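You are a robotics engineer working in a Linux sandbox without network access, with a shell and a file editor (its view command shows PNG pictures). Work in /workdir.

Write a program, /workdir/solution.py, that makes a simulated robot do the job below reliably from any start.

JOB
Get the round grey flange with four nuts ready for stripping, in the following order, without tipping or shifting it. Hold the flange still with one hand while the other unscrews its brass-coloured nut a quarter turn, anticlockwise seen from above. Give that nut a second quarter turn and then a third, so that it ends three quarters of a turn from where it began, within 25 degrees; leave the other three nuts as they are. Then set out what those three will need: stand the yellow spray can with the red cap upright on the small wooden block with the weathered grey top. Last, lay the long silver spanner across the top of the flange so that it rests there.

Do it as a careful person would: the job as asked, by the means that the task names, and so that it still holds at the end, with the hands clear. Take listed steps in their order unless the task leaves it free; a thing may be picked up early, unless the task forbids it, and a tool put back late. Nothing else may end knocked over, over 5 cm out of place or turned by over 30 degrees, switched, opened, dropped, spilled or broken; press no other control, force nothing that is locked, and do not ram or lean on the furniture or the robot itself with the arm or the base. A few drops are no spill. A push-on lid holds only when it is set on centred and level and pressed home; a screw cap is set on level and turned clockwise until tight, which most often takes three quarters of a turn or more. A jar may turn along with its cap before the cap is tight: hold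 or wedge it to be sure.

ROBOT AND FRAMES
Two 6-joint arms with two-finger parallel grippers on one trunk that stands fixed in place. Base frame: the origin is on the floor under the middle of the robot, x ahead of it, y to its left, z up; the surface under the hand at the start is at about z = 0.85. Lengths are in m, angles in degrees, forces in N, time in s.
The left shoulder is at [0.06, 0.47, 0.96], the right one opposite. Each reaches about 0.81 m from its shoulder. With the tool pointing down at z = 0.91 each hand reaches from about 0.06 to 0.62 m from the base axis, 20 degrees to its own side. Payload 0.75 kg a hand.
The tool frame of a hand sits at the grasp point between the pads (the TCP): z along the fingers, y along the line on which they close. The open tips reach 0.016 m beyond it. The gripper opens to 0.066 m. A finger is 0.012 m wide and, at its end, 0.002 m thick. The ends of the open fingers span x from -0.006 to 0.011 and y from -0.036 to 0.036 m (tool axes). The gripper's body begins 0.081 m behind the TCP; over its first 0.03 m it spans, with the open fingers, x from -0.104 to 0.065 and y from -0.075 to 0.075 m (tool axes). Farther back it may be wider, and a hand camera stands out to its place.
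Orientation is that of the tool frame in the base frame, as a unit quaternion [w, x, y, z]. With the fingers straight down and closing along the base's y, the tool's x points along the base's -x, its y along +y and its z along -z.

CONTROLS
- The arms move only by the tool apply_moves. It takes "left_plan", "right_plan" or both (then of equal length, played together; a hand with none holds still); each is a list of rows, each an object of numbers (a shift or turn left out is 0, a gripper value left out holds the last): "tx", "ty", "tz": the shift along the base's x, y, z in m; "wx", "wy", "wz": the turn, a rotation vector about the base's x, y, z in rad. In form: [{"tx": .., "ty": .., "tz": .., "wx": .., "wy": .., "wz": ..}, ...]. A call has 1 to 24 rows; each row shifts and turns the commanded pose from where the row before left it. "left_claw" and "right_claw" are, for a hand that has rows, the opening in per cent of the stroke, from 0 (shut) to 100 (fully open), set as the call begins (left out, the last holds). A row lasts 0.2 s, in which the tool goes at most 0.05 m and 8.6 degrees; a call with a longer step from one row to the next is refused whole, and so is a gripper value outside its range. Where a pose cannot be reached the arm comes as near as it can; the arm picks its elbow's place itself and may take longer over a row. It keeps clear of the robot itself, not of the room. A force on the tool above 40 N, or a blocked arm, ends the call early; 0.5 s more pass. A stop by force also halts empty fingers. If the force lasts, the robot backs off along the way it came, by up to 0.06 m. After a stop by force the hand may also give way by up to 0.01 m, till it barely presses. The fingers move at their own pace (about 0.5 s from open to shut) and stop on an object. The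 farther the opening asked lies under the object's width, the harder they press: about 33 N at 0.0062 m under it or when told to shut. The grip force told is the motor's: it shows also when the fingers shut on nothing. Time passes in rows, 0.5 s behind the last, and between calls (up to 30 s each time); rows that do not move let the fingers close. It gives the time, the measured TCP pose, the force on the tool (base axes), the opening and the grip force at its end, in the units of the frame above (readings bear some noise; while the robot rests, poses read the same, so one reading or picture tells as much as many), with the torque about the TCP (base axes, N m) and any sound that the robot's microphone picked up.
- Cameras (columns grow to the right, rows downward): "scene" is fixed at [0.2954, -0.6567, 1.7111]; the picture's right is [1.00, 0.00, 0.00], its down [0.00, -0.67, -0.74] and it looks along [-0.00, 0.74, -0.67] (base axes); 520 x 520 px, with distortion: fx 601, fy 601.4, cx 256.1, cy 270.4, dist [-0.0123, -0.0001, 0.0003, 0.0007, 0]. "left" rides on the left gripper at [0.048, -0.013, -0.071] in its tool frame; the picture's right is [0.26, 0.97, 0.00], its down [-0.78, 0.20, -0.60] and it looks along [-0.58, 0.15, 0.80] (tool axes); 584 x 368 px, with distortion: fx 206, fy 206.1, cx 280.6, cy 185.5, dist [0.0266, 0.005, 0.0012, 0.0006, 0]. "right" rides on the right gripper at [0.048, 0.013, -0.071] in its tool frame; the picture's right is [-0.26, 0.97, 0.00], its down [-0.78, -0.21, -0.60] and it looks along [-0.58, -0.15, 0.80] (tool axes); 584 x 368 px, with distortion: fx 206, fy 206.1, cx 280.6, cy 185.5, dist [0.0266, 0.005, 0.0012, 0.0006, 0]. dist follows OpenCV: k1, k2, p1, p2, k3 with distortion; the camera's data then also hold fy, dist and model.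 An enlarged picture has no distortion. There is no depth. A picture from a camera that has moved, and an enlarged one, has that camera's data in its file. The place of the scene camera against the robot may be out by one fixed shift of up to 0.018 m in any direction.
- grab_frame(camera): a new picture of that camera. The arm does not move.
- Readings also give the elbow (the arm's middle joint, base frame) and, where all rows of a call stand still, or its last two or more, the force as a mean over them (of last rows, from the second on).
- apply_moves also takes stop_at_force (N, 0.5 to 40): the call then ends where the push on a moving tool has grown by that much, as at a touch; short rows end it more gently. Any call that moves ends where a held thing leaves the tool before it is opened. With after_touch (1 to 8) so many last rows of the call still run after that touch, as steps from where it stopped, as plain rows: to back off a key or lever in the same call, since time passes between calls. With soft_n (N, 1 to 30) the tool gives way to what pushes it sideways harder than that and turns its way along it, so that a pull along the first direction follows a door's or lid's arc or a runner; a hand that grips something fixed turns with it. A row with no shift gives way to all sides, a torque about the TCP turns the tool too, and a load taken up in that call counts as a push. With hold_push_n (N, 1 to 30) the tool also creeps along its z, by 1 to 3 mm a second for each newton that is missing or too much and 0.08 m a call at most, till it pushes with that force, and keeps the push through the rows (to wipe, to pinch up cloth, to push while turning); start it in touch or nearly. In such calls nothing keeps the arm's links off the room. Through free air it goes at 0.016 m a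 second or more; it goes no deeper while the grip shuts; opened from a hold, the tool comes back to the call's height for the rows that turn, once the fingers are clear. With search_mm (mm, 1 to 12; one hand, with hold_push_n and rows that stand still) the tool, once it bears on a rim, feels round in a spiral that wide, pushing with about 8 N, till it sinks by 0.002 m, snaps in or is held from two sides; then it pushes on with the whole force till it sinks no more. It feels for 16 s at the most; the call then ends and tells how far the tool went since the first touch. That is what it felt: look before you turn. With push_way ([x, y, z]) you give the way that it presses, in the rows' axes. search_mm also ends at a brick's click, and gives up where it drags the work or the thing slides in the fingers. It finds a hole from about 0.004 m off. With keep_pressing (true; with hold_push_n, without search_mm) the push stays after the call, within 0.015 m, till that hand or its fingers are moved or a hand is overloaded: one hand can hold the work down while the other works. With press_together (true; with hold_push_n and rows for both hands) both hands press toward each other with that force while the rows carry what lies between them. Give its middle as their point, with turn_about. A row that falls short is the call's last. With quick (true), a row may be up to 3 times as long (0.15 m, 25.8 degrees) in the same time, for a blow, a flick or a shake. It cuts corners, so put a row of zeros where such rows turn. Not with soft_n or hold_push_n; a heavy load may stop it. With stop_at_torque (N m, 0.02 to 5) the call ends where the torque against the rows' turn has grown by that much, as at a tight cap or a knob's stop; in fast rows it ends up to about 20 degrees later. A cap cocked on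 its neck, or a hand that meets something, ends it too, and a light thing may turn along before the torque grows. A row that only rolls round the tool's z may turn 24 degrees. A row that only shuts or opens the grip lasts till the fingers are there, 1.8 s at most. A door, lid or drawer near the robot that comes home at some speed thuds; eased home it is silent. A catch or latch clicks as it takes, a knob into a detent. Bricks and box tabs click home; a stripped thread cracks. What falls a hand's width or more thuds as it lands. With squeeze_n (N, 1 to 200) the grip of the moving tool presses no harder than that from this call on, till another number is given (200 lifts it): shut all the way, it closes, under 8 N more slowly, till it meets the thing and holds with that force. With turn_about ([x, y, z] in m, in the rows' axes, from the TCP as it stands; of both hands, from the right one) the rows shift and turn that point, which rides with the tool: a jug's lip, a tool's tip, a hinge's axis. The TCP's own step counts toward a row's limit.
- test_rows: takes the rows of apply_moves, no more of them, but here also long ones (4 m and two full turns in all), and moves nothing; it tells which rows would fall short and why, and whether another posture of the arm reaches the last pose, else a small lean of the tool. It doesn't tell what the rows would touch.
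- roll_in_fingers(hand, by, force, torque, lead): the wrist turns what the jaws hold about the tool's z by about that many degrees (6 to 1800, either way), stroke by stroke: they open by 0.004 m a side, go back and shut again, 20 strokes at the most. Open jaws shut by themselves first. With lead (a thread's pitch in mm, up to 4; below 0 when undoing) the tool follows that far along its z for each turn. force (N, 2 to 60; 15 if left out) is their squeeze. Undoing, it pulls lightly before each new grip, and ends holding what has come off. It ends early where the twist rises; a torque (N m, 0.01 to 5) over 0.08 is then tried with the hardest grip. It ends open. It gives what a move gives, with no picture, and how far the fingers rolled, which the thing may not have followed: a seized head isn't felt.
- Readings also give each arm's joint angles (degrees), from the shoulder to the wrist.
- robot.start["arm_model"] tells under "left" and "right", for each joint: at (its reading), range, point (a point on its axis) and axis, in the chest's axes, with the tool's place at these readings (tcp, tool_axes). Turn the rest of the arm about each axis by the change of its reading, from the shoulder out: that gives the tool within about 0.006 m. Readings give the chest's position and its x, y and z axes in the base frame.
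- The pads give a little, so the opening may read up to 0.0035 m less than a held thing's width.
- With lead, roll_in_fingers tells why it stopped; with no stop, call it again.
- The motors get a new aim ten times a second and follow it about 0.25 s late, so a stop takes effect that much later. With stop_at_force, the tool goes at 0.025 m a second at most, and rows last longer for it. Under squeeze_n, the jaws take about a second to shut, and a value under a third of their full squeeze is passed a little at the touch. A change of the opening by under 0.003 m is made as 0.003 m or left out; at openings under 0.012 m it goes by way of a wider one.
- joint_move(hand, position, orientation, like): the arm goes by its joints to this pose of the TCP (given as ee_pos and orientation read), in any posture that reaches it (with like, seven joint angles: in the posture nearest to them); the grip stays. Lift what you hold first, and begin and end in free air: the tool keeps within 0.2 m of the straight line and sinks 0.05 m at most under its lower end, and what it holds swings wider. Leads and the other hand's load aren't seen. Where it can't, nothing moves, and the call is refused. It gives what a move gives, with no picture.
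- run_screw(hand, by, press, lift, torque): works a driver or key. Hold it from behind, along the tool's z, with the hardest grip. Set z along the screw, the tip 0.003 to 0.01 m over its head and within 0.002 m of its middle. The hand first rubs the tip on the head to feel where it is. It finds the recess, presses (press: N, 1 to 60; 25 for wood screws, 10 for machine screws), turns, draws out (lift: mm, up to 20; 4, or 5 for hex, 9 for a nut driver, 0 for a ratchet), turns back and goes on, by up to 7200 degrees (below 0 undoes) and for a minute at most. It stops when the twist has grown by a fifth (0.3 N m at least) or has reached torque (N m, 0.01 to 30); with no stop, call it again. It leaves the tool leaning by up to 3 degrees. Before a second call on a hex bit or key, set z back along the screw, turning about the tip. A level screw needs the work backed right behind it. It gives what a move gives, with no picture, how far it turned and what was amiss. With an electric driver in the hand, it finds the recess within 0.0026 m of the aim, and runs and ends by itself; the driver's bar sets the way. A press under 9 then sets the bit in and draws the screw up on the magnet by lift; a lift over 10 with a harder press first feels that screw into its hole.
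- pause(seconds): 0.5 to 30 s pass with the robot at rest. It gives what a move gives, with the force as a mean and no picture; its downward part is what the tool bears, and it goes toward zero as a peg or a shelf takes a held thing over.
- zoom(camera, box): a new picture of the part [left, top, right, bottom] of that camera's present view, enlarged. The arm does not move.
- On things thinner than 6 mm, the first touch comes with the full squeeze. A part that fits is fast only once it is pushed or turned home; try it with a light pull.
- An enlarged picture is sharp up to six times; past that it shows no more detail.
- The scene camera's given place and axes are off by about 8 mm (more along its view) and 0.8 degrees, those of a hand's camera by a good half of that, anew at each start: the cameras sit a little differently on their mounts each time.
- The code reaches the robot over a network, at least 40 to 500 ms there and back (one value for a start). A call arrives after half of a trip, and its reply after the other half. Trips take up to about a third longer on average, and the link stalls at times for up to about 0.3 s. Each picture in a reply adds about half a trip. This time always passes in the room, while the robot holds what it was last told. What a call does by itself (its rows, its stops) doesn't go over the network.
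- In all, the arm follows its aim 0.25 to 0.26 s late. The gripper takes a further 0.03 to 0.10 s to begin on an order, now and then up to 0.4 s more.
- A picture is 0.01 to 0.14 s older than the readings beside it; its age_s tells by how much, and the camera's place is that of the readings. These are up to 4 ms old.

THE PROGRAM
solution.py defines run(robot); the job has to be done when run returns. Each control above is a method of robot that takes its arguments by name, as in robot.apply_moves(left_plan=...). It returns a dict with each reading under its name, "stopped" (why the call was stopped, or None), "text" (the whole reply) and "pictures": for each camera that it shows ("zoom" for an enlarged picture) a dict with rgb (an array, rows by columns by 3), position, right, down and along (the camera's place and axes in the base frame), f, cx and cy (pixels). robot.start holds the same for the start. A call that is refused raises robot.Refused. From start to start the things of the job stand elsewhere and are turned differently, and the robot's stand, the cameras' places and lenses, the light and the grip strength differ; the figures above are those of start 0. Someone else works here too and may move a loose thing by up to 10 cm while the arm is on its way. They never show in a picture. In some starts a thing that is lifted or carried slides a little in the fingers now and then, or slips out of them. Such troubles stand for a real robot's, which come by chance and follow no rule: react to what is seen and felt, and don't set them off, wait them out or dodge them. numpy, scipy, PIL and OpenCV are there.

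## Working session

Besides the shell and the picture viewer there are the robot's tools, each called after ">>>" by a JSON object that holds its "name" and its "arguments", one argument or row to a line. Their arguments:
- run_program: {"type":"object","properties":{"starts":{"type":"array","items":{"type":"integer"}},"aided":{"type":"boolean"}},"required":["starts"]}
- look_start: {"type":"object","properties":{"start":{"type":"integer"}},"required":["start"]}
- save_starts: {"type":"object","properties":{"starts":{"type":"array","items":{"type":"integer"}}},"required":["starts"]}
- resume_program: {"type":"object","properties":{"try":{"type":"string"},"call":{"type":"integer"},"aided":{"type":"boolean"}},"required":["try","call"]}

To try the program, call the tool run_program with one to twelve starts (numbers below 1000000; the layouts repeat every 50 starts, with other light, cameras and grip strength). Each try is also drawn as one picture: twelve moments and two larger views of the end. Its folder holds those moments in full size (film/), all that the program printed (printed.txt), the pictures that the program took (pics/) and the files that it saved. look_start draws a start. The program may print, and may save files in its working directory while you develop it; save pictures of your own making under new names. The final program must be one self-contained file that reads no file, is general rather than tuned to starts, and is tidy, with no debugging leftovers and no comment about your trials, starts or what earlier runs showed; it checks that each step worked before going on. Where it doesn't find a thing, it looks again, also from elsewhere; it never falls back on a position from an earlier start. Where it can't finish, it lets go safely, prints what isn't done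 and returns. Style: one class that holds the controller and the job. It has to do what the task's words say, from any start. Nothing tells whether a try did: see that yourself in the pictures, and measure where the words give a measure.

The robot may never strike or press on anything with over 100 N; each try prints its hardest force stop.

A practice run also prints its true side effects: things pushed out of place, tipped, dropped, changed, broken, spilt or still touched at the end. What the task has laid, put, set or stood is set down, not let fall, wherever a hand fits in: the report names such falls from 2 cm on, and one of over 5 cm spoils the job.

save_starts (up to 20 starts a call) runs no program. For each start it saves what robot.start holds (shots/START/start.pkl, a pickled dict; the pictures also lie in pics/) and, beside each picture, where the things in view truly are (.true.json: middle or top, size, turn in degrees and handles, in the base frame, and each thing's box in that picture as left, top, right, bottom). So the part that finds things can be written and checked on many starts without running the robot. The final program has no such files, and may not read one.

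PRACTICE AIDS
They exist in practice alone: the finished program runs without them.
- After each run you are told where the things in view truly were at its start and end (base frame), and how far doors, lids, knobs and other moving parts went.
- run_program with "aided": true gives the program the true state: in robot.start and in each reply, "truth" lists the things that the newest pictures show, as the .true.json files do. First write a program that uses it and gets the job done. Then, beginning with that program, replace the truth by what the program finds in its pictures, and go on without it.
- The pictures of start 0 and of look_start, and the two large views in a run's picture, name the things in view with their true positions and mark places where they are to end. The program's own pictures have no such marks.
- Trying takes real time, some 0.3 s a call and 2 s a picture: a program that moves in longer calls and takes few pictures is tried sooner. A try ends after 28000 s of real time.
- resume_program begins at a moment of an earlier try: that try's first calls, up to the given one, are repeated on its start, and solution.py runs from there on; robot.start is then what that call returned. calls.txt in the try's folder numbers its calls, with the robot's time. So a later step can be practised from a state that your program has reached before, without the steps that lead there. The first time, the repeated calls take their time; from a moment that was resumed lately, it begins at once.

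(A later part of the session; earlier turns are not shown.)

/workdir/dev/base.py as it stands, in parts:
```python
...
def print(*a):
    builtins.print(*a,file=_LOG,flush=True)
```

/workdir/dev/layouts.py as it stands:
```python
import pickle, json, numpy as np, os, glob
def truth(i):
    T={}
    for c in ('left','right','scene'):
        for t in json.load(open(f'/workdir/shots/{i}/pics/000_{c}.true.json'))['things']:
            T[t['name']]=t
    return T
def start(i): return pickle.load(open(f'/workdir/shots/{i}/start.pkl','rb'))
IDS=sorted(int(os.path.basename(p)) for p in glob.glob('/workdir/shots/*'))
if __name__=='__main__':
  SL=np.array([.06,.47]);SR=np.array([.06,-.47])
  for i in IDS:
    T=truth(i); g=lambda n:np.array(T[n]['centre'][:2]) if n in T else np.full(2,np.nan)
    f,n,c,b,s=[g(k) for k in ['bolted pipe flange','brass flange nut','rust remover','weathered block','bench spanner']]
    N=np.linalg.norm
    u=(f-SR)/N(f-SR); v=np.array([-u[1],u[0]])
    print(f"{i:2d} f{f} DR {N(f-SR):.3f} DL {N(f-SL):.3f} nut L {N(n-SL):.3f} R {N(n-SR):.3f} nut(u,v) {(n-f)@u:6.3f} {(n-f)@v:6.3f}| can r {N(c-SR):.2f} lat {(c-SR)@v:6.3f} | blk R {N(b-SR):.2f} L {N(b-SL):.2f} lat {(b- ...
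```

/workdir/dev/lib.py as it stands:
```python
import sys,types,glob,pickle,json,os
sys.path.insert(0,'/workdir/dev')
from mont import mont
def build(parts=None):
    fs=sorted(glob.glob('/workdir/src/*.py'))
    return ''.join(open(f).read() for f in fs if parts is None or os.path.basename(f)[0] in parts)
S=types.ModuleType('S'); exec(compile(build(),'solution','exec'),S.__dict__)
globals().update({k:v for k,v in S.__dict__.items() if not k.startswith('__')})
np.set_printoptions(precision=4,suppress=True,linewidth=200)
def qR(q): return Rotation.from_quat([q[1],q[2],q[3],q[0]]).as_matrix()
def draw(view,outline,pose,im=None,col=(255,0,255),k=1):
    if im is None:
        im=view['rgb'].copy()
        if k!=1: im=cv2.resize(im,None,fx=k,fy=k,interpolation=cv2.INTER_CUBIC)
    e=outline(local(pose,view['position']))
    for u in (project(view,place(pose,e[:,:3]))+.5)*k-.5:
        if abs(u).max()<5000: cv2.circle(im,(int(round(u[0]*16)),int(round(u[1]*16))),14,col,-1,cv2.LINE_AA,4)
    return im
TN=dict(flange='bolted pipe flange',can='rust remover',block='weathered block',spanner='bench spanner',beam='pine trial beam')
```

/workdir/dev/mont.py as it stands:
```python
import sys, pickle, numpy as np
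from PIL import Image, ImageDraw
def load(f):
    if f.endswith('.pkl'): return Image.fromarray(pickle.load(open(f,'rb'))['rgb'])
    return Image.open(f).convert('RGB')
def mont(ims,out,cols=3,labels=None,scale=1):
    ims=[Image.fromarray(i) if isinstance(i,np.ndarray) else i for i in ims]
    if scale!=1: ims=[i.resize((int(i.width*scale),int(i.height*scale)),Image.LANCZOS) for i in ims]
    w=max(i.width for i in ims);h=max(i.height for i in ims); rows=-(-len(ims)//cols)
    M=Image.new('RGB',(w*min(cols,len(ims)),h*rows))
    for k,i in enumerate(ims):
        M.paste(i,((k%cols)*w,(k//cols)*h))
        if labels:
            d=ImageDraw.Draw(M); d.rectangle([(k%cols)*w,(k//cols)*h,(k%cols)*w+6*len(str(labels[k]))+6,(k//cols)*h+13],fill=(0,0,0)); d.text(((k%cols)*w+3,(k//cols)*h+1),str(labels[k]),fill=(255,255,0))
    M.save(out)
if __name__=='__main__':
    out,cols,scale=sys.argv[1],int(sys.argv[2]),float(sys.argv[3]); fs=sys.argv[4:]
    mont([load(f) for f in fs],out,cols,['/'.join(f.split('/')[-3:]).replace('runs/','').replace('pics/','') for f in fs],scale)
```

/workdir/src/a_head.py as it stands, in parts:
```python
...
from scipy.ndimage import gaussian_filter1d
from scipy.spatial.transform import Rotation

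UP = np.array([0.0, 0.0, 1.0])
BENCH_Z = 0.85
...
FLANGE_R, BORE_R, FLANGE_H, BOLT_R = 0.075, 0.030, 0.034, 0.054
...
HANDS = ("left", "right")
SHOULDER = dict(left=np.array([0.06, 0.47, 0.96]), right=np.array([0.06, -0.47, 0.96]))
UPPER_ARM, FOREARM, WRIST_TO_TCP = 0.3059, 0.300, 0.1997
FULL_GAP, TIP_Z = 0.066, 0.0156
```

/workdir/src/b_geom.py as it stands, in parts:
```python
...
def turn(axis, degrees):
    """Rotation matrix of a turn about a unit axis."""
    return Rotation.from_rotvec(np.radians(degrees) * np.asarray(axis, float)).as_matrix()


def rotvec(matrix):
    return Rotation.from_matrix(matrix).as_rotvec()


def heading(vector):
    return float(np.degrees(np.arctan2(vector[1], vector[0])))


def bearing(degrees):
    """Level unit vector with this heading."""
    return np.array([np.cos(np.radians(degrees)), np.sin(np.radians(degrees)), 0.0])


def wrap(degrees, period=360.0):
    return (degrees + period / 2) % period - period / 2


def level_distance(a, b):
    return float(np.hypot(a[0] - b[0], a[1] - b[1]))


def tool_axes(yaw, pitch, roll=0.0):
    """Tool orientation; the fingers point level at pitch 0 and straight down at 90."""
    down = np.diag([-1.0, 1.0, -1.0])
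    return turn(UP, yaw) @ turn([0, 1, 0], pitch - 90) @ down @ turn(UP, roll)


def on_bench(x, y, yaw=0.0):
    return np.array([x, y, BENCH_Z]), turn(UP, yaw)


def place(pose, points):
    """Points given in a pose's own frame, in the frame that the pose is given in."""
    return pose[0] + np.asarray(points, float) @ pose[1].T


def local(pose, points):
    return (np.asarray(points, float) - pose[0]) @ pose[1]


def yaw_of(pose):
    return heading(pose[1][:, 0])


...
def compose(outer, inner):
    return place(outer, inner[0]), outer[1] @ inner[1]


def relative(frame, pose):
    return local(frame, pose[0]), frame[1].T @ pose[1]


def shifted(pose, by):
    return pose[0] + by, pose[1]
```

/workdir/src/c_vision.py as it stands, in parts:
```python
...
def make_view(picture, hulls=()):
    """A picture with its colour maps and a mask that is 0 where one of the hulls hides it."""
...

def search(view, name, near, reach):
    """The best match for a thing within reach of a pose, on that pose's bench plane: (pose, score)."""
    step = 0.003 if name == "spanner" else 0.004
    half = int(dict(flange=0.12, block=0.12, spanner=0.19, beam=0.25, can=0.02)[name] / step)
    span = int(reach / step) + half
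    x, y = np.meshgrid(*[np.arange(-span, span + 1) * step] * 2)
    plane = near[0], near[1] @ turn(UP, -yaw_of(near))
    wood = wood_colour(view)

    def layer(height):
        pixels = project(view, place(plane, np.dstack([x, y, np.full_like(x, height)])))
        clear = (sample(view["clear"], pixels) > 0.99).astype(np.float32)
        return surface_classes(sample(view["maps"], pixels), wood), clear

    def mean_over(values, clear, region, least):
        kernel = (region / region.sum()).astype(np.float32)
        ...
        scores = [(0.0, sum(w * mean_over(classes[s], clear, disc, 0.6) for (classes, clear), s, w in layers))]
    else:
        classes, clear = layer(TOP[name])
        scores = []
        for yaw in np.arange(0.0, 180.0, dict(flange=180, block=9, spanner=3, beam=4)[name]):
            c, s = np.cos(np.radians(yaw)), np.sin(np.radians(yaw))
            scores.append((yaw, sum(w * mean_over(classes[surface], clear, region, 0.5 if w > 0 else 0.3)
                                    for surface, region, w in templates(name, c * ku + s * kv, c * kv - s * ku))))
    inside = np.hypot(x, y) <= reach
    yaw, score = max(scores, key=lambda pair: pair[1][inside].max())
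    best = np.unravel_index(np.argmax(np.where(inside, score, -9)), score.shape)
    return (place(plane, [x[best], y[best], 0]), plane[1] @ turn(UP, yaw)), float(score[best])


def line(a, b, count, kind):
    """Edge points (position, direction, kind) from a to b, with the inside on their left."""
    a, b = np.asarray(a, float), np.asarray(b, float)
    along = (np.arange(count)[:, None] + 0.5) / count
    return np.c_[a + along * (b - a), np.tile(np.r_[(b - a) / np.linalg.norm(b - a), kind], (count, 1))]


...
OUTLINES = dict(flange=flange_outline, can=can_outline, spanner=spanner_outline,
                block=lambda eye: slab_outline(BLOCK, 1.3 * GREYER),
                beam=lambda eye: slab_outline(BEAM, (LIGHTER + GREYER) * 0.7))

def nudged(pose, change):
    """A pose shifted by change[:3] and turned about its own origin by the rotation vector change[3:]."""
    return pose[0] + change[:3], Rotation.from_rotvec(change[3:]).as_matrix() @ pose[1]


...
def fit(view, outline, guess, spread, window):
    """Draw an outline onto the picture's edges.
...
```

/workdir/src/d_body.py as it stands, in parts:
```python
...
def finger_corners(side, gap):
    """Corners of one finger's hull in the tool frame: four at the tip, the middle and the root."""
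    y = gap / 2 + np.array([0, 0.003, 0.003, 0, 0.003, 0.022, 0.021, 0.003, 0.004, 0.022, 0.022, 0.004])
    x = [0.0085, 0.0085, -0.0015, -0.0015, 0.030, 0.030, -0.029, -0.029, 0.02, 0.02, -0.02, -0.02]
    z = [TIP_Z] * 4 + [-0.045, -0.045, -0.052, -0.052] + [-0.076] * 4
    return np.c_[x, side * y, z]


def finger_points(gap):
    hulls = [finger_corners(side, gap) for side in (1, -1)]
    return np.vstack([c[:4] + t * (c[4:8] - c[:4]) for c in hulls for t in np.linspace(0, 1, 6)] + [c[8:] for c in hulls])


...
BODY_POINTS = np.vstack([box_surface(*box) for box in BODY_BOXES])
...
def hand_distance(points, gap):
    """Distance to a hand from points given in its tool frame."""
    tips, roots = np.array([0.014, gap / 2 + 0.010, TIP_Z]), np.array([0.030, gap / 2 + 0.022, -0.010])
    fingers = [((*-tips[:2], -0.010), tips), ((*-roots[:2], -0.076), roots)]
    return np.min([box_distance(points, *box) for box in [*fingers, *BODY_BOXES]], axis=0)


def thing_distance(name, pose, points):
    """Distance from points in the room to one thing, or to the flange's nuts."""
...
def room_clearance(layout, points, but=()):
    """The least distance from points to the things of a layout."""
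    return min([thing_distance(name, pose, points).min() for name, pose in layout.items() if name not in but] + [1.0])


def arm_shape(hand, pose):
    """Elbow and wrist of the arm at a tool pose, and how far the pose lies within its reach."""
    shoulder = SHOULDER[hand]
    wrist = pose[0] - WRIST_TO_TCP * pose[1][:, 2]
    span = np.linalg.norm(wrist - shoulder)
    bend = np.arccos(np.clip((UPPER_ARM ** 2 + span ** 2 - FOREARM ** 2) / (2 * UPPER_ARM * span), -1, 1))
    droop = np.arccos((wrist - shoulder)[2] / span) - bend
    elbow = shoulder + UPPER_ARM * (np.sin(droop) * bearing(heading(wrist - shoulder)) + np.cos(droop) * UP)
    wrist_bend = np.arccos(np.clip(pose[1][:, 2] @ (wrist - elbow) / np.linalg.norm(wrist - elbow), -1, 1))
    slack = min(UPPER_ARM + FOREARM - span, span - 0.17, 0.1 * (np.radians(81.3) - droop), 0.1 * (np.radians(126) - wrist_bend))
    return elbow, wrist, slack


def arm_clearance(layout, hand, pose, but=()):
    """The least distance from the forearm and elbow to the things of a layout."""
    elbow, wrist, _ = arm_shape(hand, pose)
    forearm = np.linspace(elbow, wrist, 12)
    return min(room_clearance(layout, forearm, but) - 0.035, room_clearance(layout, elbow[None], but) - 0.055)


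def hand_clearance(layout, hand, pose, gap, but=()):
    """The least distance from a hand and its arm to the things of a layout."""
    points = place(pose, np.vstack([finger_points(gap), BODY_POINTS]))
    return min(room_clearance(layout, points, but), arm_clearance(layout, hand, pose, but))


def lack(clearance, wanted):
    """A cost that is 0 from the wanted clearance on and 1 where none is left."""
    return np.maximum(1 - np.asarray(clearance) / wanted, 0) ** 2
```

View /workdir/dev/m.png

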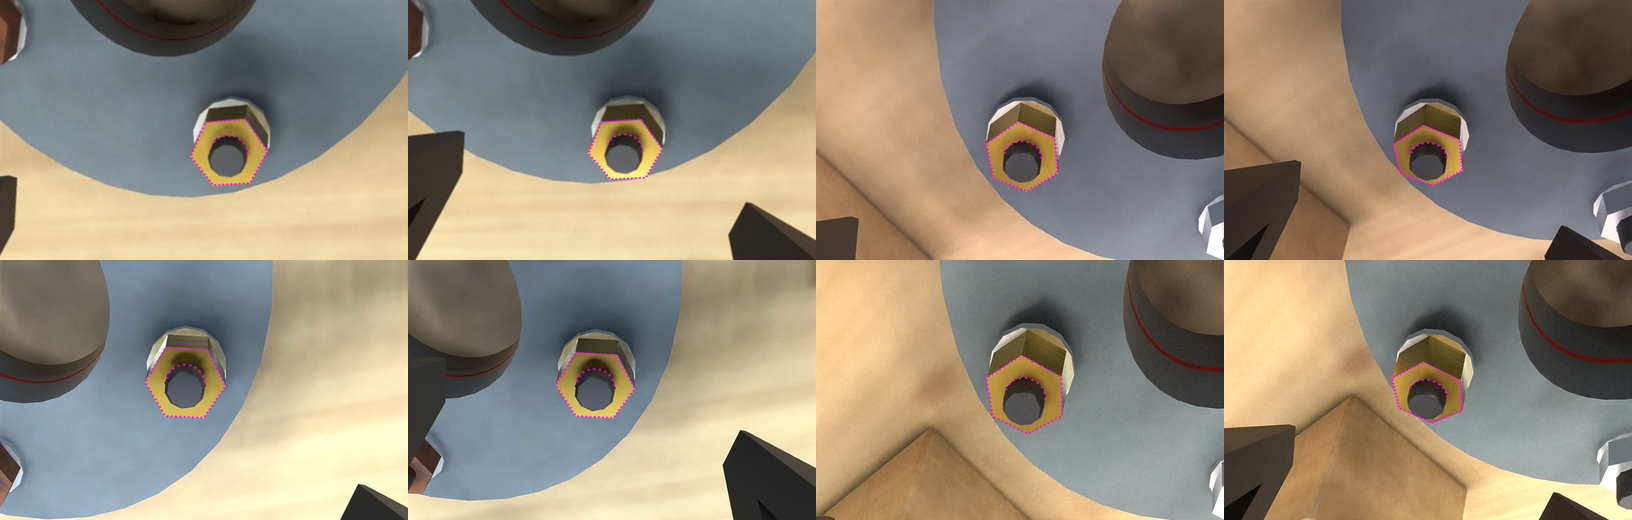

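```bash
cd /workdir && python3 - <<'E'
s=open('src/c_vision.py').read()
a=s.index('def search'); b=s.index('def line(')
old=s[a:b]
new=old.replace('''    """The best match for a thing within reach of a pose, on that pose's bench plane: (pose, score)."""''','''    """The likeliest places of a thing within reach of a point on the bench: [(pose, score)]."""''')
new=new.replace('''    plane = near[0], near[1] @ turn(UP, -yaw_of(near))
''','''    x, y = x + near[0], y + near[1]
''').replace("place(plane, np.dstack([x, y, np.full_like(x, height)]))","np.dstack([x, y, np.full_like(x, BENCH_Z + height)])")
c=new.index('    inside = np.hypot')
new=new[:c]+'''    yaws, scores = zip(*scores)
    best, which = np.max(scores, axis=0), np.argmax(scores, axis=0)
    best[np.hypot(x - near[0], y - near[1]) > reach] = -1
    found = []
    while len(found) < 5 and best.max() > 0.15:
        at = np.unravel_index(best.argmax(), best.shape)
        found.append((on_bench(x[at], y[at], yaws[which[at]]), float(best[at])))
        best[np.hypot(x - x[at], y - y[at]) < 0.04] = -1
    return found


'''
s=s[:a]+new+s[b:]
s+='''

def locate(view, name, near, reach, slant):
    """A thing's pose within reach of a point, or None; the view's level may be off by slant degrees."""
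    free = 0.004 * slant
    spread = [0.02, 0.02, free, slant, slant, 0.01 if name in ("flange", "can") else 8]
    best, most = None, LEAST_MATCH[name]
    for pose, score in search(view, name, near, reach):
        for yaw in (0, 180) if name == "spanner" else (0,):
            fitted, support, visible = fit(view, OUTLINES[name], (pose[0], pose[1] @ turn(UP, yaw)), spread, 0.008)
            match = (support * min(1.0, visible / 0.4) + score) / 2
            if match > most:
                best, most = fitted, match
    return best
'''
s=s.replace('''def nudged(''','''LEAST_MATCH = dict(flange=0.5, can=0.45, spanner=0.5, block=0.5, beam=0.4)


def nudged(''')
open('src/c_vision.py','w').write(s)
E
cat > dev/t_scene.py <<'E'
from lib import *
from layouts import truth,start,IDS
import time
LAY=pickle.load(open('/workdir/dev/lay.pkl','rb'))
def one(i):
    pic=dict(start(i)['pictures']['scene']); T=LAY[i]; s=f'{i:2d}'
    v=make_view(pic); f=locate(v,'flange',[.45,0.1],.45,.8)
    f,_,_=fit(v,flange_outline,f,[.03,.03,.03,.8,.8,.01],.002)
    s+=f' off {((T["flange"][0]-f[0])*1000).round(0)}'
    pic['position']=pic['position']+T['flange'][0]-f[0]; v=make_view(pic)
    for n in TN:
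        good=[];bad=[]
        for p,sc in search(v,n,[.45,0],.62):
            for a in ((0,180) if n=='spanner' else (0,)):
                q,sup,vis=fit(v,OUTLINES[n],(p[0],p[1]@turn(UP,a)),[.02,.02,.003,.8,.8,8],.008)
                e=level_distance(q[0],T[n][0]); ye=abs(wrap(yaw_of(q)-yaw_of(T[n]),360 if n=='spanner' else 180)) if n not in('flange','can') else 0
                if e<.04 and ye<10: good.append((sup*min(1,vis/.4)+sc,sup,sc,e))
                elif e>.1 or n=='spanner': bad.append((sup*min(1,vis/.4)+sc,sup,sc,e))
        g=max(good) if good else (0,0,0,0); b=max(bad) if bad else (0,0,0,0)
        s+=f' |{n[:2]} {g[1]:.2f} {g[2]:.2f} e{g[3]*1000:2.0f} /{b[1]:.2f} {b[2]:.2f}'+('!' if b[0]>g[0] else ' ')
    return s
if __name__=='__main__':
    from multiprocessing import Pool
    for s in Pool(2).imap(one,IDS): print(s)
E
cd dev && export OMP_NUM_THREADS=1 && time python3 t_scene.py
```

```text
 0 off [  7. -28.  11.] |fl 0.94 0.89 e 0 /0.36 0.28  |ca 0.63 0.88 e 3 /0.15 0.50  |bl 0.95 0.97 e 5 /0.51 0.50  |sp 0.90 0.91 e 3 /0.81 0.91  |be 0.94 0.89 e 5 /0.73 0.72 
 1 off [ 9. 11.  9.] |fl 0.99 0.89 e 0 /0.20 0.42  |ca 0.91 0.99 e14 /0.00 0.00  |bl 0.80 0.99 e 4 /0.00 0.00  |sp 0.98 0.89 e 5 /0.87 0.89  |be 0.96 0.95 e 5 /0.84 0.82 
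 2 off [ 16.  -8. -10.] |fl 0.97 0.90 e 1 /0.26 0.25  |ca 0.87 0.98 e12 /0.00 0.00  |bl 0.83 0.99 e 5 /0.00 0.00  |sp 0.98 0.94 e 4 /0.81 0.94  |be 0.98 0.96 e 2 /0.83 0.85 
 3 off [-5.  9. -7.] |fl 1.00 0.88 e 1 /0.19 0.33  |ca 0.98 1.00 e17 /0.00 0.00  |bl 0.99 0.99 e 2 /0.30 0.39  |sp 0.94 0.93 e 3 /0.73 0.93  |be 0.98 0.92 e 2 /0.75 0.84 
 4 off [-3. -2. -8.] |fl 0.99 0.88 e 1 /0.22 0.17  |ca 0.84 0.63 e 8 /0.00 0.00  |bl 0.79 0.97 e 6 /0.44 0.58  |sp 0.99 0.91 e 4 /0.87 0.91  |be 0.95 0.96 e 5 /0.74 0.77 
 5 off [ 3. 15. 15.] |fl 0.98 0.89 e 1 /0.22 0.39  |ca 0.80 1.00 e12 /0.00 0.00  |bl 0.73 0.97 e 4 /0.46 0.49  |sp 0.94 0.91 e 3 /0.83 0.91  |be 0.91 0.89 e 2 /0.81 0.79 
 6 off [-2. -8.  2.] |fl 0.97 0.88 e 0 /0.17 0.23  |ca 0.92 0.74 e 4 /0.16 0.50  |bl 1.00 0.99 e 3 /0.00 0.00  |sp 0.98 0.95 e 5 /0.85 0.95  |be 1.00 0.93 e 2 /0.00 0.00 
 7 off [ -9. -18.  -5.] |fl 0.85 0.88 e 0 /0.22 0.19  |ca 0.93 0.80 e 4 /0.06 0.25  |bl 0.98 0.98 e 5 /0.49 0.36  |sp 0.90 0.94 e 0 /0.81 0.94  |be 0.99 0.97 e 3 /0.82 0.79 
 8 off [9. 0. 0.] |fl 0.98 0.83 e 0 /0.29 0.18  |ca 0.94 1.00 e 9 /0.17 0.48  |bl 0.95 0.90 e 4 /0.40 0.77  |sp 0.84 0.70 e 4 /0.81 0.70  |be 1.00 0.93 e 4 /0.00 0.00 
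 9 off [-1. -6. -0.] |fl 0.96 0.90 e 0 /0.10 0.16  |ca 0.93 0.91 e 8 /0.09 0.39  |bl 0.89 0.96 e 2 /0.34 0.70  |sp 0.99 0.92 e 5 /0.83 0.92  |be 0.96 0.57 e 4 /0.46 0.50 
10 off [ 32.  -6. -15.] |fl 1.00 0.86 e 1 /0.18 0.25  |ca 0.96 0.92 e 8 /0.15 0.50  |bl 0.84 0.97 e 1 /0.24 0.84  |sp 0.92 0.91 e11 /0.82 0.91  |be 0.98 0.96 e 5 /0.84 0.83 
11 off [ 2. -6. -8.] |fl 0.96 0.88 e 1 /0.23 0.25  |ca 0.93 0.99 e11 /0.13 0.50  |bl 0.99 0.99 e 7 /0.00 0.00  |sp 0.93 0.96 e 2 /0.82 0.96  |be 1.00 0.95 e11 /0.65 0.74 
12 off [19. -1.  0.] |fl 0.98 0.91 e 0 /0.16 0.23  |ca 0.31 1.00 e 9 /0.03 0.22  |bl 1.00 0.99 e 4 /0.00 0.00  |sp 1.00 0.94 e 6 /0.84 0.94  |be 1.00 0.93 e 5 /0.40 0.83 
13 off [ 22. -16.  -7.] |fl 0.97 0.87 e 1 /0.31 0.46  |ca 0.88 0.99 e14 /0.21 0.50  |bl 0.80 0.99 e 6 /0.16 0.55  |sp 0.89 0.97 e 5 /0.83 0.97  |be 1.00 0.88 e 7 /0.27 0.67 
14 off [  8. -27. -11.] |fl 0.89 0.85 e 1 /0.14 0.19  |ca 0.93 1.00 e 7 /0.17 0.50  |bl 0.74 0.98 e 4 /0.59 0.67  |sp 0.95 0.94 e 4 /0.82 0.94  |be 0.99 0.98 e 5 /0.00 0.00 
15 off [  8.   8. -11.] |fl 0.96 0.89 e 1 /0.20 0.40  |ca 0.86 0.93 e15 /0.10 0.48  |bl 0.68 0.97 e 5 /0.00 0.00  |sp 0.99 0.93 e 0 /0.87 0.93  |be 1.00 0.77 e 2 /1.00 0.75 
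16 off [13. -3.  5.] |fl 1.00 0.90 e 0 /0.24 0.23  |ca 0.90 0.87 e 6 /0.00 0.00  |bl 0.61 0.64 e 5 /0.38 0.62  |sp 0.99 0.93 e 3 /0.86 0.93  |be 1.00 0.98 e 4 /0.86 0.85 
17 off [-5. -2. -6.] |fl 0.95 0.86 e 1 /0.22 0.31  |ca 0.95 0.90 e 7 /0.17 0.50  |bl 0.98 0.91 e 4 /0.37 0.83  |sp 0.94 0.79 e 3 /0.84 0.79  |be 0.99 0.98 e 4 /0.73 0.69 
18 off [ 18. -25. -24.] |fl 0.89 0.82 e 1 /0.21 0.50  |ca 1.00 0.85 e 8 /0.15 0.50  |bl 0.97 0.97 e 9 /0.37 0.60  |sp 0.95 0.95 e14 /0.81 0.95  |be 0.97 0.90 e 6 /0.75 0.88 
19 off [-12.  29.  16.] |fl 0.95 0.89 e 0 /0.29 0.42  |ca 0.90 0.97 e22 /0.00 0.00  |bl 0.97 0.99 e 7 /0.58 0.47  |sp 0.99 0.94 e 5 /0.85 0.94  |be 0.96 0.91 e 7 /0.00 0.00 
20 off [26.  4.  9.] |fl 0.98 0.86 e 1 /0.18 0.27  |ca 0.91 0.81 e 4 /0.18 0.50  |bl 0.89 0.97 e 4 /0.36 0.60  |sp 0.98 0.93 e 5 /0.83 0.93  |be 1.00 0.77 e 8 /0.57 0.64 
21 off [ 17.   7. -15.] |fl 0.98 0.88 e 1 /0.17 0.24  |ca 0.84 0.98 e25 /0.10 0.50  |bl 0.83 0.98 e12 /0.45 0.50  |sp 0.86 0.95 e 6 /0.79 0.95  |be 0.91 0.93 e 5 /0.85 0.83 
22 off [ -5. -11. -13.] |fl 0.95 0.87 e 1 /0.00 0.00  |ca 0.93 0.97 e10 /0.00 0.00  |bl 1.00 0.98 e 4 /0.00 0.00  |sp 0.97 0.94 e 1 /0.81 0.94  |be 0.97 0.93 e 3 /0.82 0.78 
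23 off [ 4.  7. -3.] |fl 1.00 0.87 e 0 /0.00 0.00  |ca 0.90 1.00 e19 /0.00 0.00  |bl 0.93 0.97 e 7 /0.48 0.75  |sp 0.97 0.82 e 6 /0.81 0.82  |be 1.00 0.92 e11 /0.72 0.87 
24 off [ 1. 15. -0.] |fl 0.97 0.89 e 0 /0.10 0.20  |ca 1.00 0.94 e13 /0.00 0.00  |bl 0.91 0.99 e 2 /0.00 0.00  |sp 1.00 0.94 e 4 /0.81 0.94  |be 0.96 0.86 e 3 /0.00 0.00 
25 off [ 11.   1. -13.] |fl 1.00 0.88 e 1 /0.21 0.63  |ca 0.91 0.91 e 5 /0.07 0.32  |bl 0.50 0.79 e 5 /0.00 0.00  |sp 0.97 0.95 e 2 /0.84 0.95  |be 1.00 0.97 e 4 /0.56 0.60 
26 off [-3. -7. -3.] |fl 0.98 0.88 e 0 /0.18 0.28  |ca 0.91 1.00 e13 /0.00 0.00  |bl 0.99 0.98 e 1 /0.27 0.72  |sp 0.84 0.93 e 2 /0.74 0.93  |be 0.98 0.98 e 2 /0.67 0.67 
27 off [ 7.  1. -9.] |fl 0.97 0.90 e 1 /0.13 0.20  |ca 0.89 0.98 e 7 /0.19 0.47  |bl 0.60 0.99 e 4 /0.51 0.39  |sp 0.89 0.96 e 1 /0.85 0.96  |be 0.91 0.93 e 8 /0.68 0.73 
28 off [28. 18.  3.] |fl 0.98 0.90 e 0 /0.21 0.32  |ca 0.81 1.00 e20 /0.26 0.48  |bl 1.00 0.99 e 5 /0.00 0.00  |sp 0.94 0.95 e 3 /0.84 0.95  |be 0.91 0.93 e 4 /0.84 0.83 
29 off [ 14.  10. -15.] |fl 0.98 0.89 e 1 /0.23 0.36  |ca 0.91 0.68 e17 /0.08 0.31  |bl 1.00 0.97 e 8 /0.00 0.00  |sp 0.99 0.95 e 1 /0.87 0.95  |be 0.91 0.91 e 2 /0.78 0.82 
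30 off [10.  4.  7.] |fl 0.99 0.90 e 0 /0.19 0.44  |ca 0.98 1.00 e15 /0.00 0.00  |bl 0.71 0.97 e 5 /0.00 0.00  |sp 1.00 0.94 e 7 /0.83 0.94  |be 0.98 0.95 e 4 /0.81 0.83 
31 off [22. -7.  3.] |fl 0.92 0.88 e 0 /0.25 0.21  |ca 0.94 1.00 e10 /0.20 0.50  |bl 1.00 0.97 e 4 /0.44 0.43  |sp 0.93 0.95 e 7 /0.81 0.95  |be 0.91 0.93 e 6 /0.00 0.00 
32 off [ 6. -3. 11.] |fl 0.95 0.88 e 1 /0.19 0.21  |ca 0.95 0.73 e 3 /0.24 0.50  |bl 1.00 0.98 e 2 /0.31 0.57  |sp 0.98 0.93 e 3 /0.86 0.93  |be 1.00 0.99 e 2 /0.62 0.66 
33 off [ -3. -21.  -2.] |fl 0.97 0.89 e 0 /0.23 0.39  |ca 0.82 0.67 e 6 /0.03 0.29  |bl 1.00 0.99 e 4 /0.35 0.41  |sp 0.86 0.94 e 1 /0.81 0.94  |be 0.98 0.97 e 4 /0.59 0.67 
34 off [ 0. -0. -7.] |fl 0.98 0.90 e 0 /0.24 0.29  |ca 0.91 0.94 e12 /0.00 0.00  |bl 1.00 0.99 e 3 /0.00 0.00  |sp 1.00 0.94 e 0 /0.84 0.94  |be 1.00 0.92 e 4 /0.34 0.69 
real	1m55.744s
user	3m39.924s
sys	0m4.296s
```

```bash
cd /workdir && python3 - <<'E'
s=open('src/d_body.py').read()
a=s.index('def arm_shape'); b=s.index('def arm_clearance')
s=s[:a]+'''def reach_slack(hand, pose):
    """How much farther out the wrist could go at this height."""
    wrist = pose[0] - WRIST_TO_TCP * pose[1][:, 2] - SHOULDER[hand]
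    lowest_elbow = UPPER_ARM * np.cos(MAX_DROOP)
    if wrist[2] > (UPPER_ARM + FOREARM) * np.cos(MAX_DROOP):
        farthest = np.sqrt(max((UPPER_ARM + FOREARM) ** 2 - wrist[2] ** 2, 0))
    else:
        farthest = UPPER_ARM * np.sin(MAX_DROOP) + np.sqrt(max(FOREARM ** 2 - (wrist[2] - lowest_elbow) ** 2, 0))
    return farthest - np.hypot(wrist[0], wrist[1])


def within_reach(hand, pose, slack=0.02):
    """The pose, drawn toward the shoulder if it lies too far out."""
    return shifted(pose, min(reach_slack(hand, pose) - slack, 0) * bearing(heading(pose[0] - SHOULDER[hand])))


def elbow_and_wrist(hand, pose):
    wrist = pose[0] - WRIST_TO_TCP * pose[1][:, 2] - SHOULDER[hand]
    span = np.linalg.norm(wrist)
    bend = np.arccos(np.clip((UPPER_ARM ** 2 + span ** 2 - FOREARM ** 2) / (2 * UPPER_ARM * span), -1, 1))
    droop = np.arccos(wrist[2] / span) - bend
    elbow = UPPER_ARM * (np.sin(droop) * bearing(heading(wrist)) + np.cos(droop) * UP)
    return SHOULDER[hand] + elbow, SHOULDER[hand] + wrist


def arm_coordinates(hand, pose):
    """A pose as heading, distance and height from the shoulder, swing from upright, and roll."""
    azimuth = heading(pose[0] - SHOULDER[hand])
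    axes = turn(UP, -azimuth) @ pose[1]
    swing = swing_between(-UP, axes[:, 2])
    roll = heading(-Rotation.from_rotvec(-swing).apply(axes[:, 0]))
    return np.array([azimuth, level_distance(pose[0], SHOULDER[hand]), pose[0][2], swing[0], swing[1], roll])


def arm_pose(hand, coordinates):
    azimuth, distance, height, *swing, roll = coordinates
    position = SHOULDER[hand] * [1, 1, 0] + distance * bearing(azimuth) + height * UP
    return position, turn(UP, azimuth) @ Rotation.from_rotvec([*swing, 0]).as_matrix() @ tool_axes(roll, 90)


'''+s[b:]
s=s.replace('''    elbow, wrist, _ = arm_shape(hand, pose)
''','''    elbow, wrist = elbow_and_wrist(hand, pose)
''')
s+='''

def route(layout, hand, start, goal, gap):
    """Poses from start to goal: up, round the shoulder and down, as low as the things allow."""
    a, b = arm_coordinates(hand, start), arm_coordinates(hand, goal)
    wanted = min([0.035] + [hand_clearance(layout, hand, pose, gap) - 0.002 for pose in (start, goal)])
    for cruise in np.arange(min(a[2], b[2]), 1.32, 0.03):
        over = [np.r_[end[:2], max(end[2], cruise), end[3:]] for end in (a, b)]
        across = [within_reach(hand, arm_pose(hand, c)) for c in np.linspace(*over, 13)]
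        if min(hand_clearance(layout, hand, pose, gap) for pose in across) >= wanted:
            break
    return across + [goal]
'''
open('src/d_body.py','w').write(s)
s=open('src/b_geom.py').read()
s=s.replace('''def heading(''','''def swing_between(a, b):
    """Rotation vector of the shortest turn from one unit vector to another."""
    axis = np.cross(a, b)
    sine = np.linalg.norm(axis)
    return axis * np.arctan2(sine, a @ b) / max(sine, 1e-12)


def heading(''')
open('src/b_geom.py','w').write(s)
s=open('src/a_head.py').read()
s=s.replace("FULL_GAP, TIP_Z = 0.066, 0.0156\n","MAX_DROOP = np.radians(81.3)\nFULL_GAP, TIP_Z = 0.066, 0.0156\n")
open('src/a_head.py','w').write(s)
E
cat > src/e_plan.py <<'E'


# ------------------------------------------------------- planning the two hands

NUT_GAP, STROKE_ROOM = 0.031, 66.0


def nut_pose(flange, yaw, lean):
    """The left hand round the brass nut, leaning by a level rotation vector (degrees)."""
    axes = Rotation.from_rotvec([*lean, 0], degrees=True).as_matrix() @ tool_axes(yaw, 90)
    return place(flange, [BOLT_R, 0, FLANGE_H + 0.011]) - axes @ [0.0015, 0, TIP_Z - 0.005], axes


def press_pose(spot, yaw, pitch, roll):
    """The shut right hand with the lowest corner of its fingertips on a spot."""
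    axes = tool_axes(yaw, pitch, roll)
    tips = np.vstack([finger_corners(side, 0.0)[:4] for side in (1, -1)]) @ axes.T
    weights = np.exp((tips[:, 2].min() - tips[:, 2]) / 0.001)
    return spot - weights @ tips / weights.sum(), axes


def plan_hold(layout):
    """How both hands fit onto the flange, clear of each other and of the other things.

    Returns the plan's cost, the right hand's pose in the flange's frame, and the left
    hand's lean and the yaw from which it has room to turn.
    """
    flange = layout["flange"]
    shut, ajar = finger_points(0.0), finger_points(NUT_GAP)
    toward = {hand: heading(flange[0] - SHOULDER[hand]) for hand in HANDS}

    def pressing(angle, radius, slant, pitch, roll):
        spot = flange[0] - radius * bearing(toward["right"] + angle) + FLANGE_H * UP
        return press_pose(spot, toward["right"] + slant, pitch, roll)

    def cost(choice):
        angle, radius, slant, pitch, roll, yaw, *lean = choice
        right = pressing(*choice[:5])
        left = [nut_pose(flange, toward["left"] + yaw + turned, lean) for turned in np.linspace(0, STROKE_ROOM, 4)]
        fingers, body = place(right, shut), place(right, BODY_POINTS)
        points = np.vstack([fingers, body])
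        apart = hand_distance(np.vstack([local(pose, points) for pose in left]), NUT_GAP).min()
        left_points = np.vstack([place(pose, ajar) for pose in left] + [place(pose, BODY_POINTS) for pose in left[::3]])
        return (3 * lack(apart, 0.035)
                + 2 * lack(reach_slack("right", right), 0.012) + 0.1 * lack(reach_slack("right", right), 0.03)
                + 2 * lack(reach_slack("left", left[0]), 0.015)
                + 3 * lack(min(body[:, 2].min() - BENCH_Z, thing_distance("flange", flange, body).min()), 0.02)
                + 2 * lack(thing_distance("nuts", flange, points).min(), 0.012)
                + 8 * lack(thing_distance("flange", flange, fingers).min() + 0.01, 0.01)
                + 0.3 * lack(FLANGE_R - radius, 0.012)
                + 3 * lack(hand_clearance(layout, "right", right, 0.0, but=["flange"]), 0.025)
                + 3 * lack(room_clearance(layout, left_points, but=["flange"]), 0.015)
                + 0.08 * (roll / 90) ** 2 + 0.08 * (slant / 45) ** 2 + 0.05 * ((45 - pitch) / 25) ** 2
                + 0.3 * (np.hypot(*lean) / 20) ** 2 + 0.3 * (np.hypot(*lean) / 20) ** 6)

    bounds = [(-130, 130), (0.040, 0.071), (-50, 50), (14, 65), (-100, 100), (-150, 150 - STROKE_ROOM), (-24, 24), (-24, 24)]
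    best = differential_evolution(cost, bounds, popsize=10, maxiter=70, tol=0, mutation=(0.4, 0.9),
                                  recombination=0.8, strategy="randtobest1bin", polish=False, seed=0)
    return best.fun, relative(flange, pressing(*best.x[:5])), best.x[6:], toward["left"] + best.x[5]
E
sed -i 's/^from scipy.spatial.transform import Rotation/from scipy.optimize import differential_evolution\nfrom scipy.spatial.transform import Rotation/' src/a_head.py
cat > dev/t_plan.py <<'E'
from lib import *
from layouts import IDS
import time
LAY=pickle.load(open('/workdir/dev/lay.pkl','rb'))
def report(lay,res):
    cost,rel,lean,yaw=res; f=lay['flange']; P=compose(f,rel); z=P[1][:,2]; tip=place(P,[.008,0,TIP_Z]); lt=local(f,tip)
    pts=place(P,np.vstack([finger_points(0),BODY_POINTS]))
    cl={n:thing_distance(n,lay[n],pts).min() for n in ('beam','block')}
    hh=min(hand_distance(local(nut_pose(f,y,lean),pts),NUT_GAP).min() for y in yaw+np.linspace(0,STROKE_ROOM,12))
    pitch=np.degrees(np.arcsin(-z[2])); roll=np.degrees(rotvec(tool_axes(heading(z),pitch).T@P[1]))[2]
    return (f"cost {cost:5.2f} spot {heading(lt):4.0f} r {np.hypot(*lt[:2]):.3f} slant {heading(z)-heading(tip-SHOULDER['right']):3.0f} pitch {pitch:2.0f} roll {roll:3.0f} slack {reach_slack('right',P)*1000:3.0f} "
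      f"beam {cl['beam']*1000:3.0f} blk {cl['block']*1000:3.0f} can {hand_clearance({'can':lay['can']},'right',P,0)*1000:3.0f} nuts {thing_distance('nuts',f,pts).min()*1000:2.0f} hands {hh*1000:3.0f} | yaw {yaw:4.0f} lean {np.hypot(*lean):2.0f} slack {reach_slack('left',nut_pose(f,yaw,lean))*1000:2.0f}")
def one(i):
    lay=LAY[i]; t0=time.time(); res=plan_hold(lay); dt=time.time()-t0
    s=f'{i:2d} '+report(lay,res)+f' {dt:.0f}s'
    if hand_clearance({'can':lay['can']},'right',compose(lay['flange'],res[1]),0)<.027: s+='\n-- '+report(lay,plan_hold({k:v for k,v in lay.items() if k!='can'}))
    return s
if __name__=='__main__':
    from multiprocessing import Pool
    for s in Pool(2).imap(one,[int(a) for a in sys.argv[1:]] or IDS): print(s,flush=True)
E
cd dev && export OMP_NUM_THREADS=1 && time python3 t_plan.py
```

```text
 0 cost  4.84 spot  169 r 0.070 slant -26 pitch 21 roll -48 slack   6 beam  56 blk   3 can   3 nuts  6 hands  34 | yaw -173 lean 15 slack 14 12s
-- cost  0.96 spot  150 r 0.071 slant   1 pitch 25 roll   0 slack  10 beam  26 blk  17 can -49 nuts 11 hands  35 | yaw -112 lean 15 slack 14
 1 cost  0.02 spot  151 r 0.063 slant  -2 pitch 31 roll  -0 slack  25 beam  29 blk  81 can 108 nuts 12 hands  65 | yaw  -61 lean  0 slack 22 12s
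 2 cost  0.00 spot -141 r 0.062 slant  -0 pitch 45 roll   0 slack  56 beam  30 blk  45 can  58 nuts 21 hands  36 | yaw   40 lean  0 slack 16 12s
 3 cost  0.00 spot -133 r 0.063 slant -11 pitch 41 roll  -0 slack  34 beam  85 blk  25 can  83 nuts 24 hands  32 | yaw  -15 lean  1 slack 39 12s
 4 cost  0.31 spot  -68 r 0.070 slant -39 pitch 28 roll  -2 slack  19 beam 114 blk  92 can 214 nuts 12 hands  28 | yaw  -67 lean  4 slack 15 12s
 5 cost  0.02 spot -126 r 0.063 slant  -5 pitch 38 roll  -0 slack  29 beam  25 blk  89 can  52 nuts 19 hands  35 | yaw -104 lean  5 slack 15 12s
 6 cost  3.32 spot   34 r 0.070 slant -18 pitch 43 roll  14 slack  33 beam  15 blk  15 can  40 nuts 22 hands   5 | yaw   50 lean 19 slack 29 12s
 7 cost  2.22 spot  -36 r 0.070 slant -37 pitch 27 roll  -0 slack  25 beam  63 blk  51 can 154 nuts 24 hands   6 | yaw  -46 lean 10 slack 13 12s
 8 cost  0.00 spot -148 r 0.063 slant  -2 pitch 41 roll  -0 slack  29 beam  25 blk  30 can  45 nuts 16 hands  49 | yaw  -37 lean  0 slack 28 12s
 9 cost  0.23 spot   65 r 0.067 slant -39 pitch 31 roll  -3 slack 183 beam 162 blk  24 can 132 nuts 12 hands  31 | yaw   31 lean  9 slack 116 12s
10 cost  0.56 spot  -67 r 0.071 slant -27 pitch 28 roll  -8 slack  12 beam  57 blk  34 can 168 nuts 12 hands  26 | yaw  -59 lean 12 slack 14 12s
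11 cost  2.53 spot  162 r 0.070 slant  -3 pitch 21 roll -48 slack   3 beam  18 blk  19 can  83 nuts 11 hands  55 | yaw -105 lean  0 slack 51 12s
12 cost  0.06 spot  154 r 0.062 slant -11 pitch 48 roll -41 slack  22 beam  76 blk  24 can  24 nuts 12 hands  52 | yaw  -10 lean  0 slack 88 12s
-- cost  0.00 spot -150 r 0.063 slant   1 pitch 45 roll  -5 slack  28 beam  25 blk  46 can -31 nuts 12 hands  38 | yaw  -31 lean  0 slack 88
13 cost  0.01 spot  118 r 0.063 slant -13 pitch 43 roll  -0 slack  29 beam  25 blk  76 can 118 nuts 12 hands  35 | yaw   22 lean  0 slack 50 12s
14 cost  5.83 spot  -20 r 0.070 slant -28 pitch 22 roll -48 slack   9 beam  32 blk  32 can   2 nuts 13 hands   3 | yaw  -55 lean 11 slack 14 12s
-- cost  2.72 spot  -29 r 0.070 slant -17 pitch 28 roll -39 slack  13 beam  25 blk  54 can -10 nuts 18 hands   2 | yaw  -55 lean 14 slack 14
15 cost  0.31 spot   66 r 0.065 slant  15 pitch 35 roll -14 slack 115 beam  25 blk  44 can  63 nuts 12 hands  32 | yaw   43 lean 15 slack 14 12s
16 cost  0.00 spot  119 r 0.063 slant  -6 pitch 41 roll   0 slack  48 beam  25 blk 143 can  83 nuts 12 hands  35 | yaw   48 lean  0 slack 22 12s
17 cost  1.62 spot  -66 r 0.071 slant -46 pitch 26 roll   0 slack  17 beam 126 blk  24 can 132 nuts 14 hands  18 | yaw  -72 lean 20 slack 12 13s
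18 cost  0.32 spot   67 r 0.070 slant -19 pitch 31 roll   7 slack 104 beam 208 blk  24 can 164 nuts 11 hands  28 | yaw   -7 lean 10 slack 258 13s
19 cost  0.02 spot  151 r 0.063 slant  -2 pitch 29 roll  -1 slack  24 beam  49 blk 122 can 148 nuts 12 hands  65 | yaw  -37 lean  0 slack 49 13s
20 cost  0.01 spot -121 r 0.063 slant -10 pitch 37 roll  -1 slack  31 beam 129 blk  82 can 118 nuts 14 hands  33 | yaw   -3 lean  3 slack 15 13s
21 cost  0.00 spot  151 r 0.063 slant  -1 pitch 42 roll  -0 slack  29 beam  70 blk 129 can 136 nuts 12 hands  49 | yaw  -71 lean  0 slack 59 12s
22 cost  0.71 spot  -66 r 0.071 slant -38 pitch 28 roll  -2 slack  12 beam 142 blk 148 can  73 nuts 14 hands  23 | yaw  -78 lean 14 slack 24 12s
23 cost  6.87 spot  113 r 0.070 slant -14 pitch 21 roll  48 slack   3 beam  -4 blk  -5 can  -5 nuts 14 hands  55 | yaw   58 lean  0 slack 85 12s
-- cost  5.29 spot  106 r 0.071 slant   2 pitch 25 roll  -8 slack   5 beam  -2 blk  -2 can -26 nuts  7 hands  52 | yaw  -34 lean  0 slack 85
24 cost  0.00 spot  128 r 0.061 slant  -3 pitch 45 roll  -0 slack  89 beam 117 blk  25 can 152 nuts 18 hands  35 | yaw   22 lean  0 slack 133 12s
25 cost  0.04 spot -119 r 0.063 slant  -5 pitch 37 roll  -1 slack  74 beam  43 blk  48 can  72 nuts 13 hands  33 | yaw   46 lean  7 slack 15 12s
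26 cost  1.69 spot  -63 r 0.069 slant   5 pitch 35 roll -28 slack  11 beam  18 blk  11 can  11 nuts 12 hands  22 | yaw  -62 lean 15 slack 14 12s
-- cost  2.68 spot -124 r 0.058 slant  -2 pitch 23 roll   0 slack   7 beam  34 blk   8 can  42 nuts 12 hands  32 | yaw    5 lean 13 slack 15
27 cost  0.02 spot -139 r 0.063 slant -25 pitch 40 roll  -2 slack  45 beam 106 blk  25 can  88 nuts 23 hands  31 | yaw   -8 lean  3 slack 15 12s
28 cost  0.00 spot  135 r 0.062 slant  -1 pitch 45 roll   0 slack  36 beam  56 blk  29 can 116 nuts 26 hands  38 | yaw  -27 lean  0 slack 28 12s
29 cost  0.81 spot  -68 r 0.071 slant -33 pitch 27 roll   0 slack  13 beam  53 blk 101 can 134 nuts 11 hands  23 | yaw  -62 lean 15 slack 14 12s
30 cost  0.01 spot  120 r 0.063 slant  -2 pitch 42 roll   0 slack  52 beam  25 blk  91 can 102 nuts 14 hands  35 | yaw   48 lean  4 slack 15 12s
31 cost  0.00 spot  120 r 0.063 slant -11 pitch 45 roll   1 slack 156 beam 186 blk  25 can 106 nuts 12 hands  34 | yaw  -39 lean  0 slack 187 12s
32 cost  0.46 spot  154 r 0.064 slant -25 pitch 31 roll  -4 slack  25 beam  25 blk  43 can  52 nuts 12 hands  35 | yaw -105 lean 18 slack 14 12s
33 cost  0.91 spot  -59 r 0.070 slant -46 pitch 29 roll -12 slack  13 beam 252 blk 117 can 133 nuts 20 hands  22 | yaw  -86 lean 16 slack 54 12s
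34 cost  0.01 spot  151 r 0.063 slant  -2 pitch 34 roll  -0 slack  26 beam  67 blk 109 can 105 nuts 12 hands  48 | yaw  -90 lean  0 slack 85 12s
real	4m3.727s
user	8m2.973s
sys	0m0.112s
```

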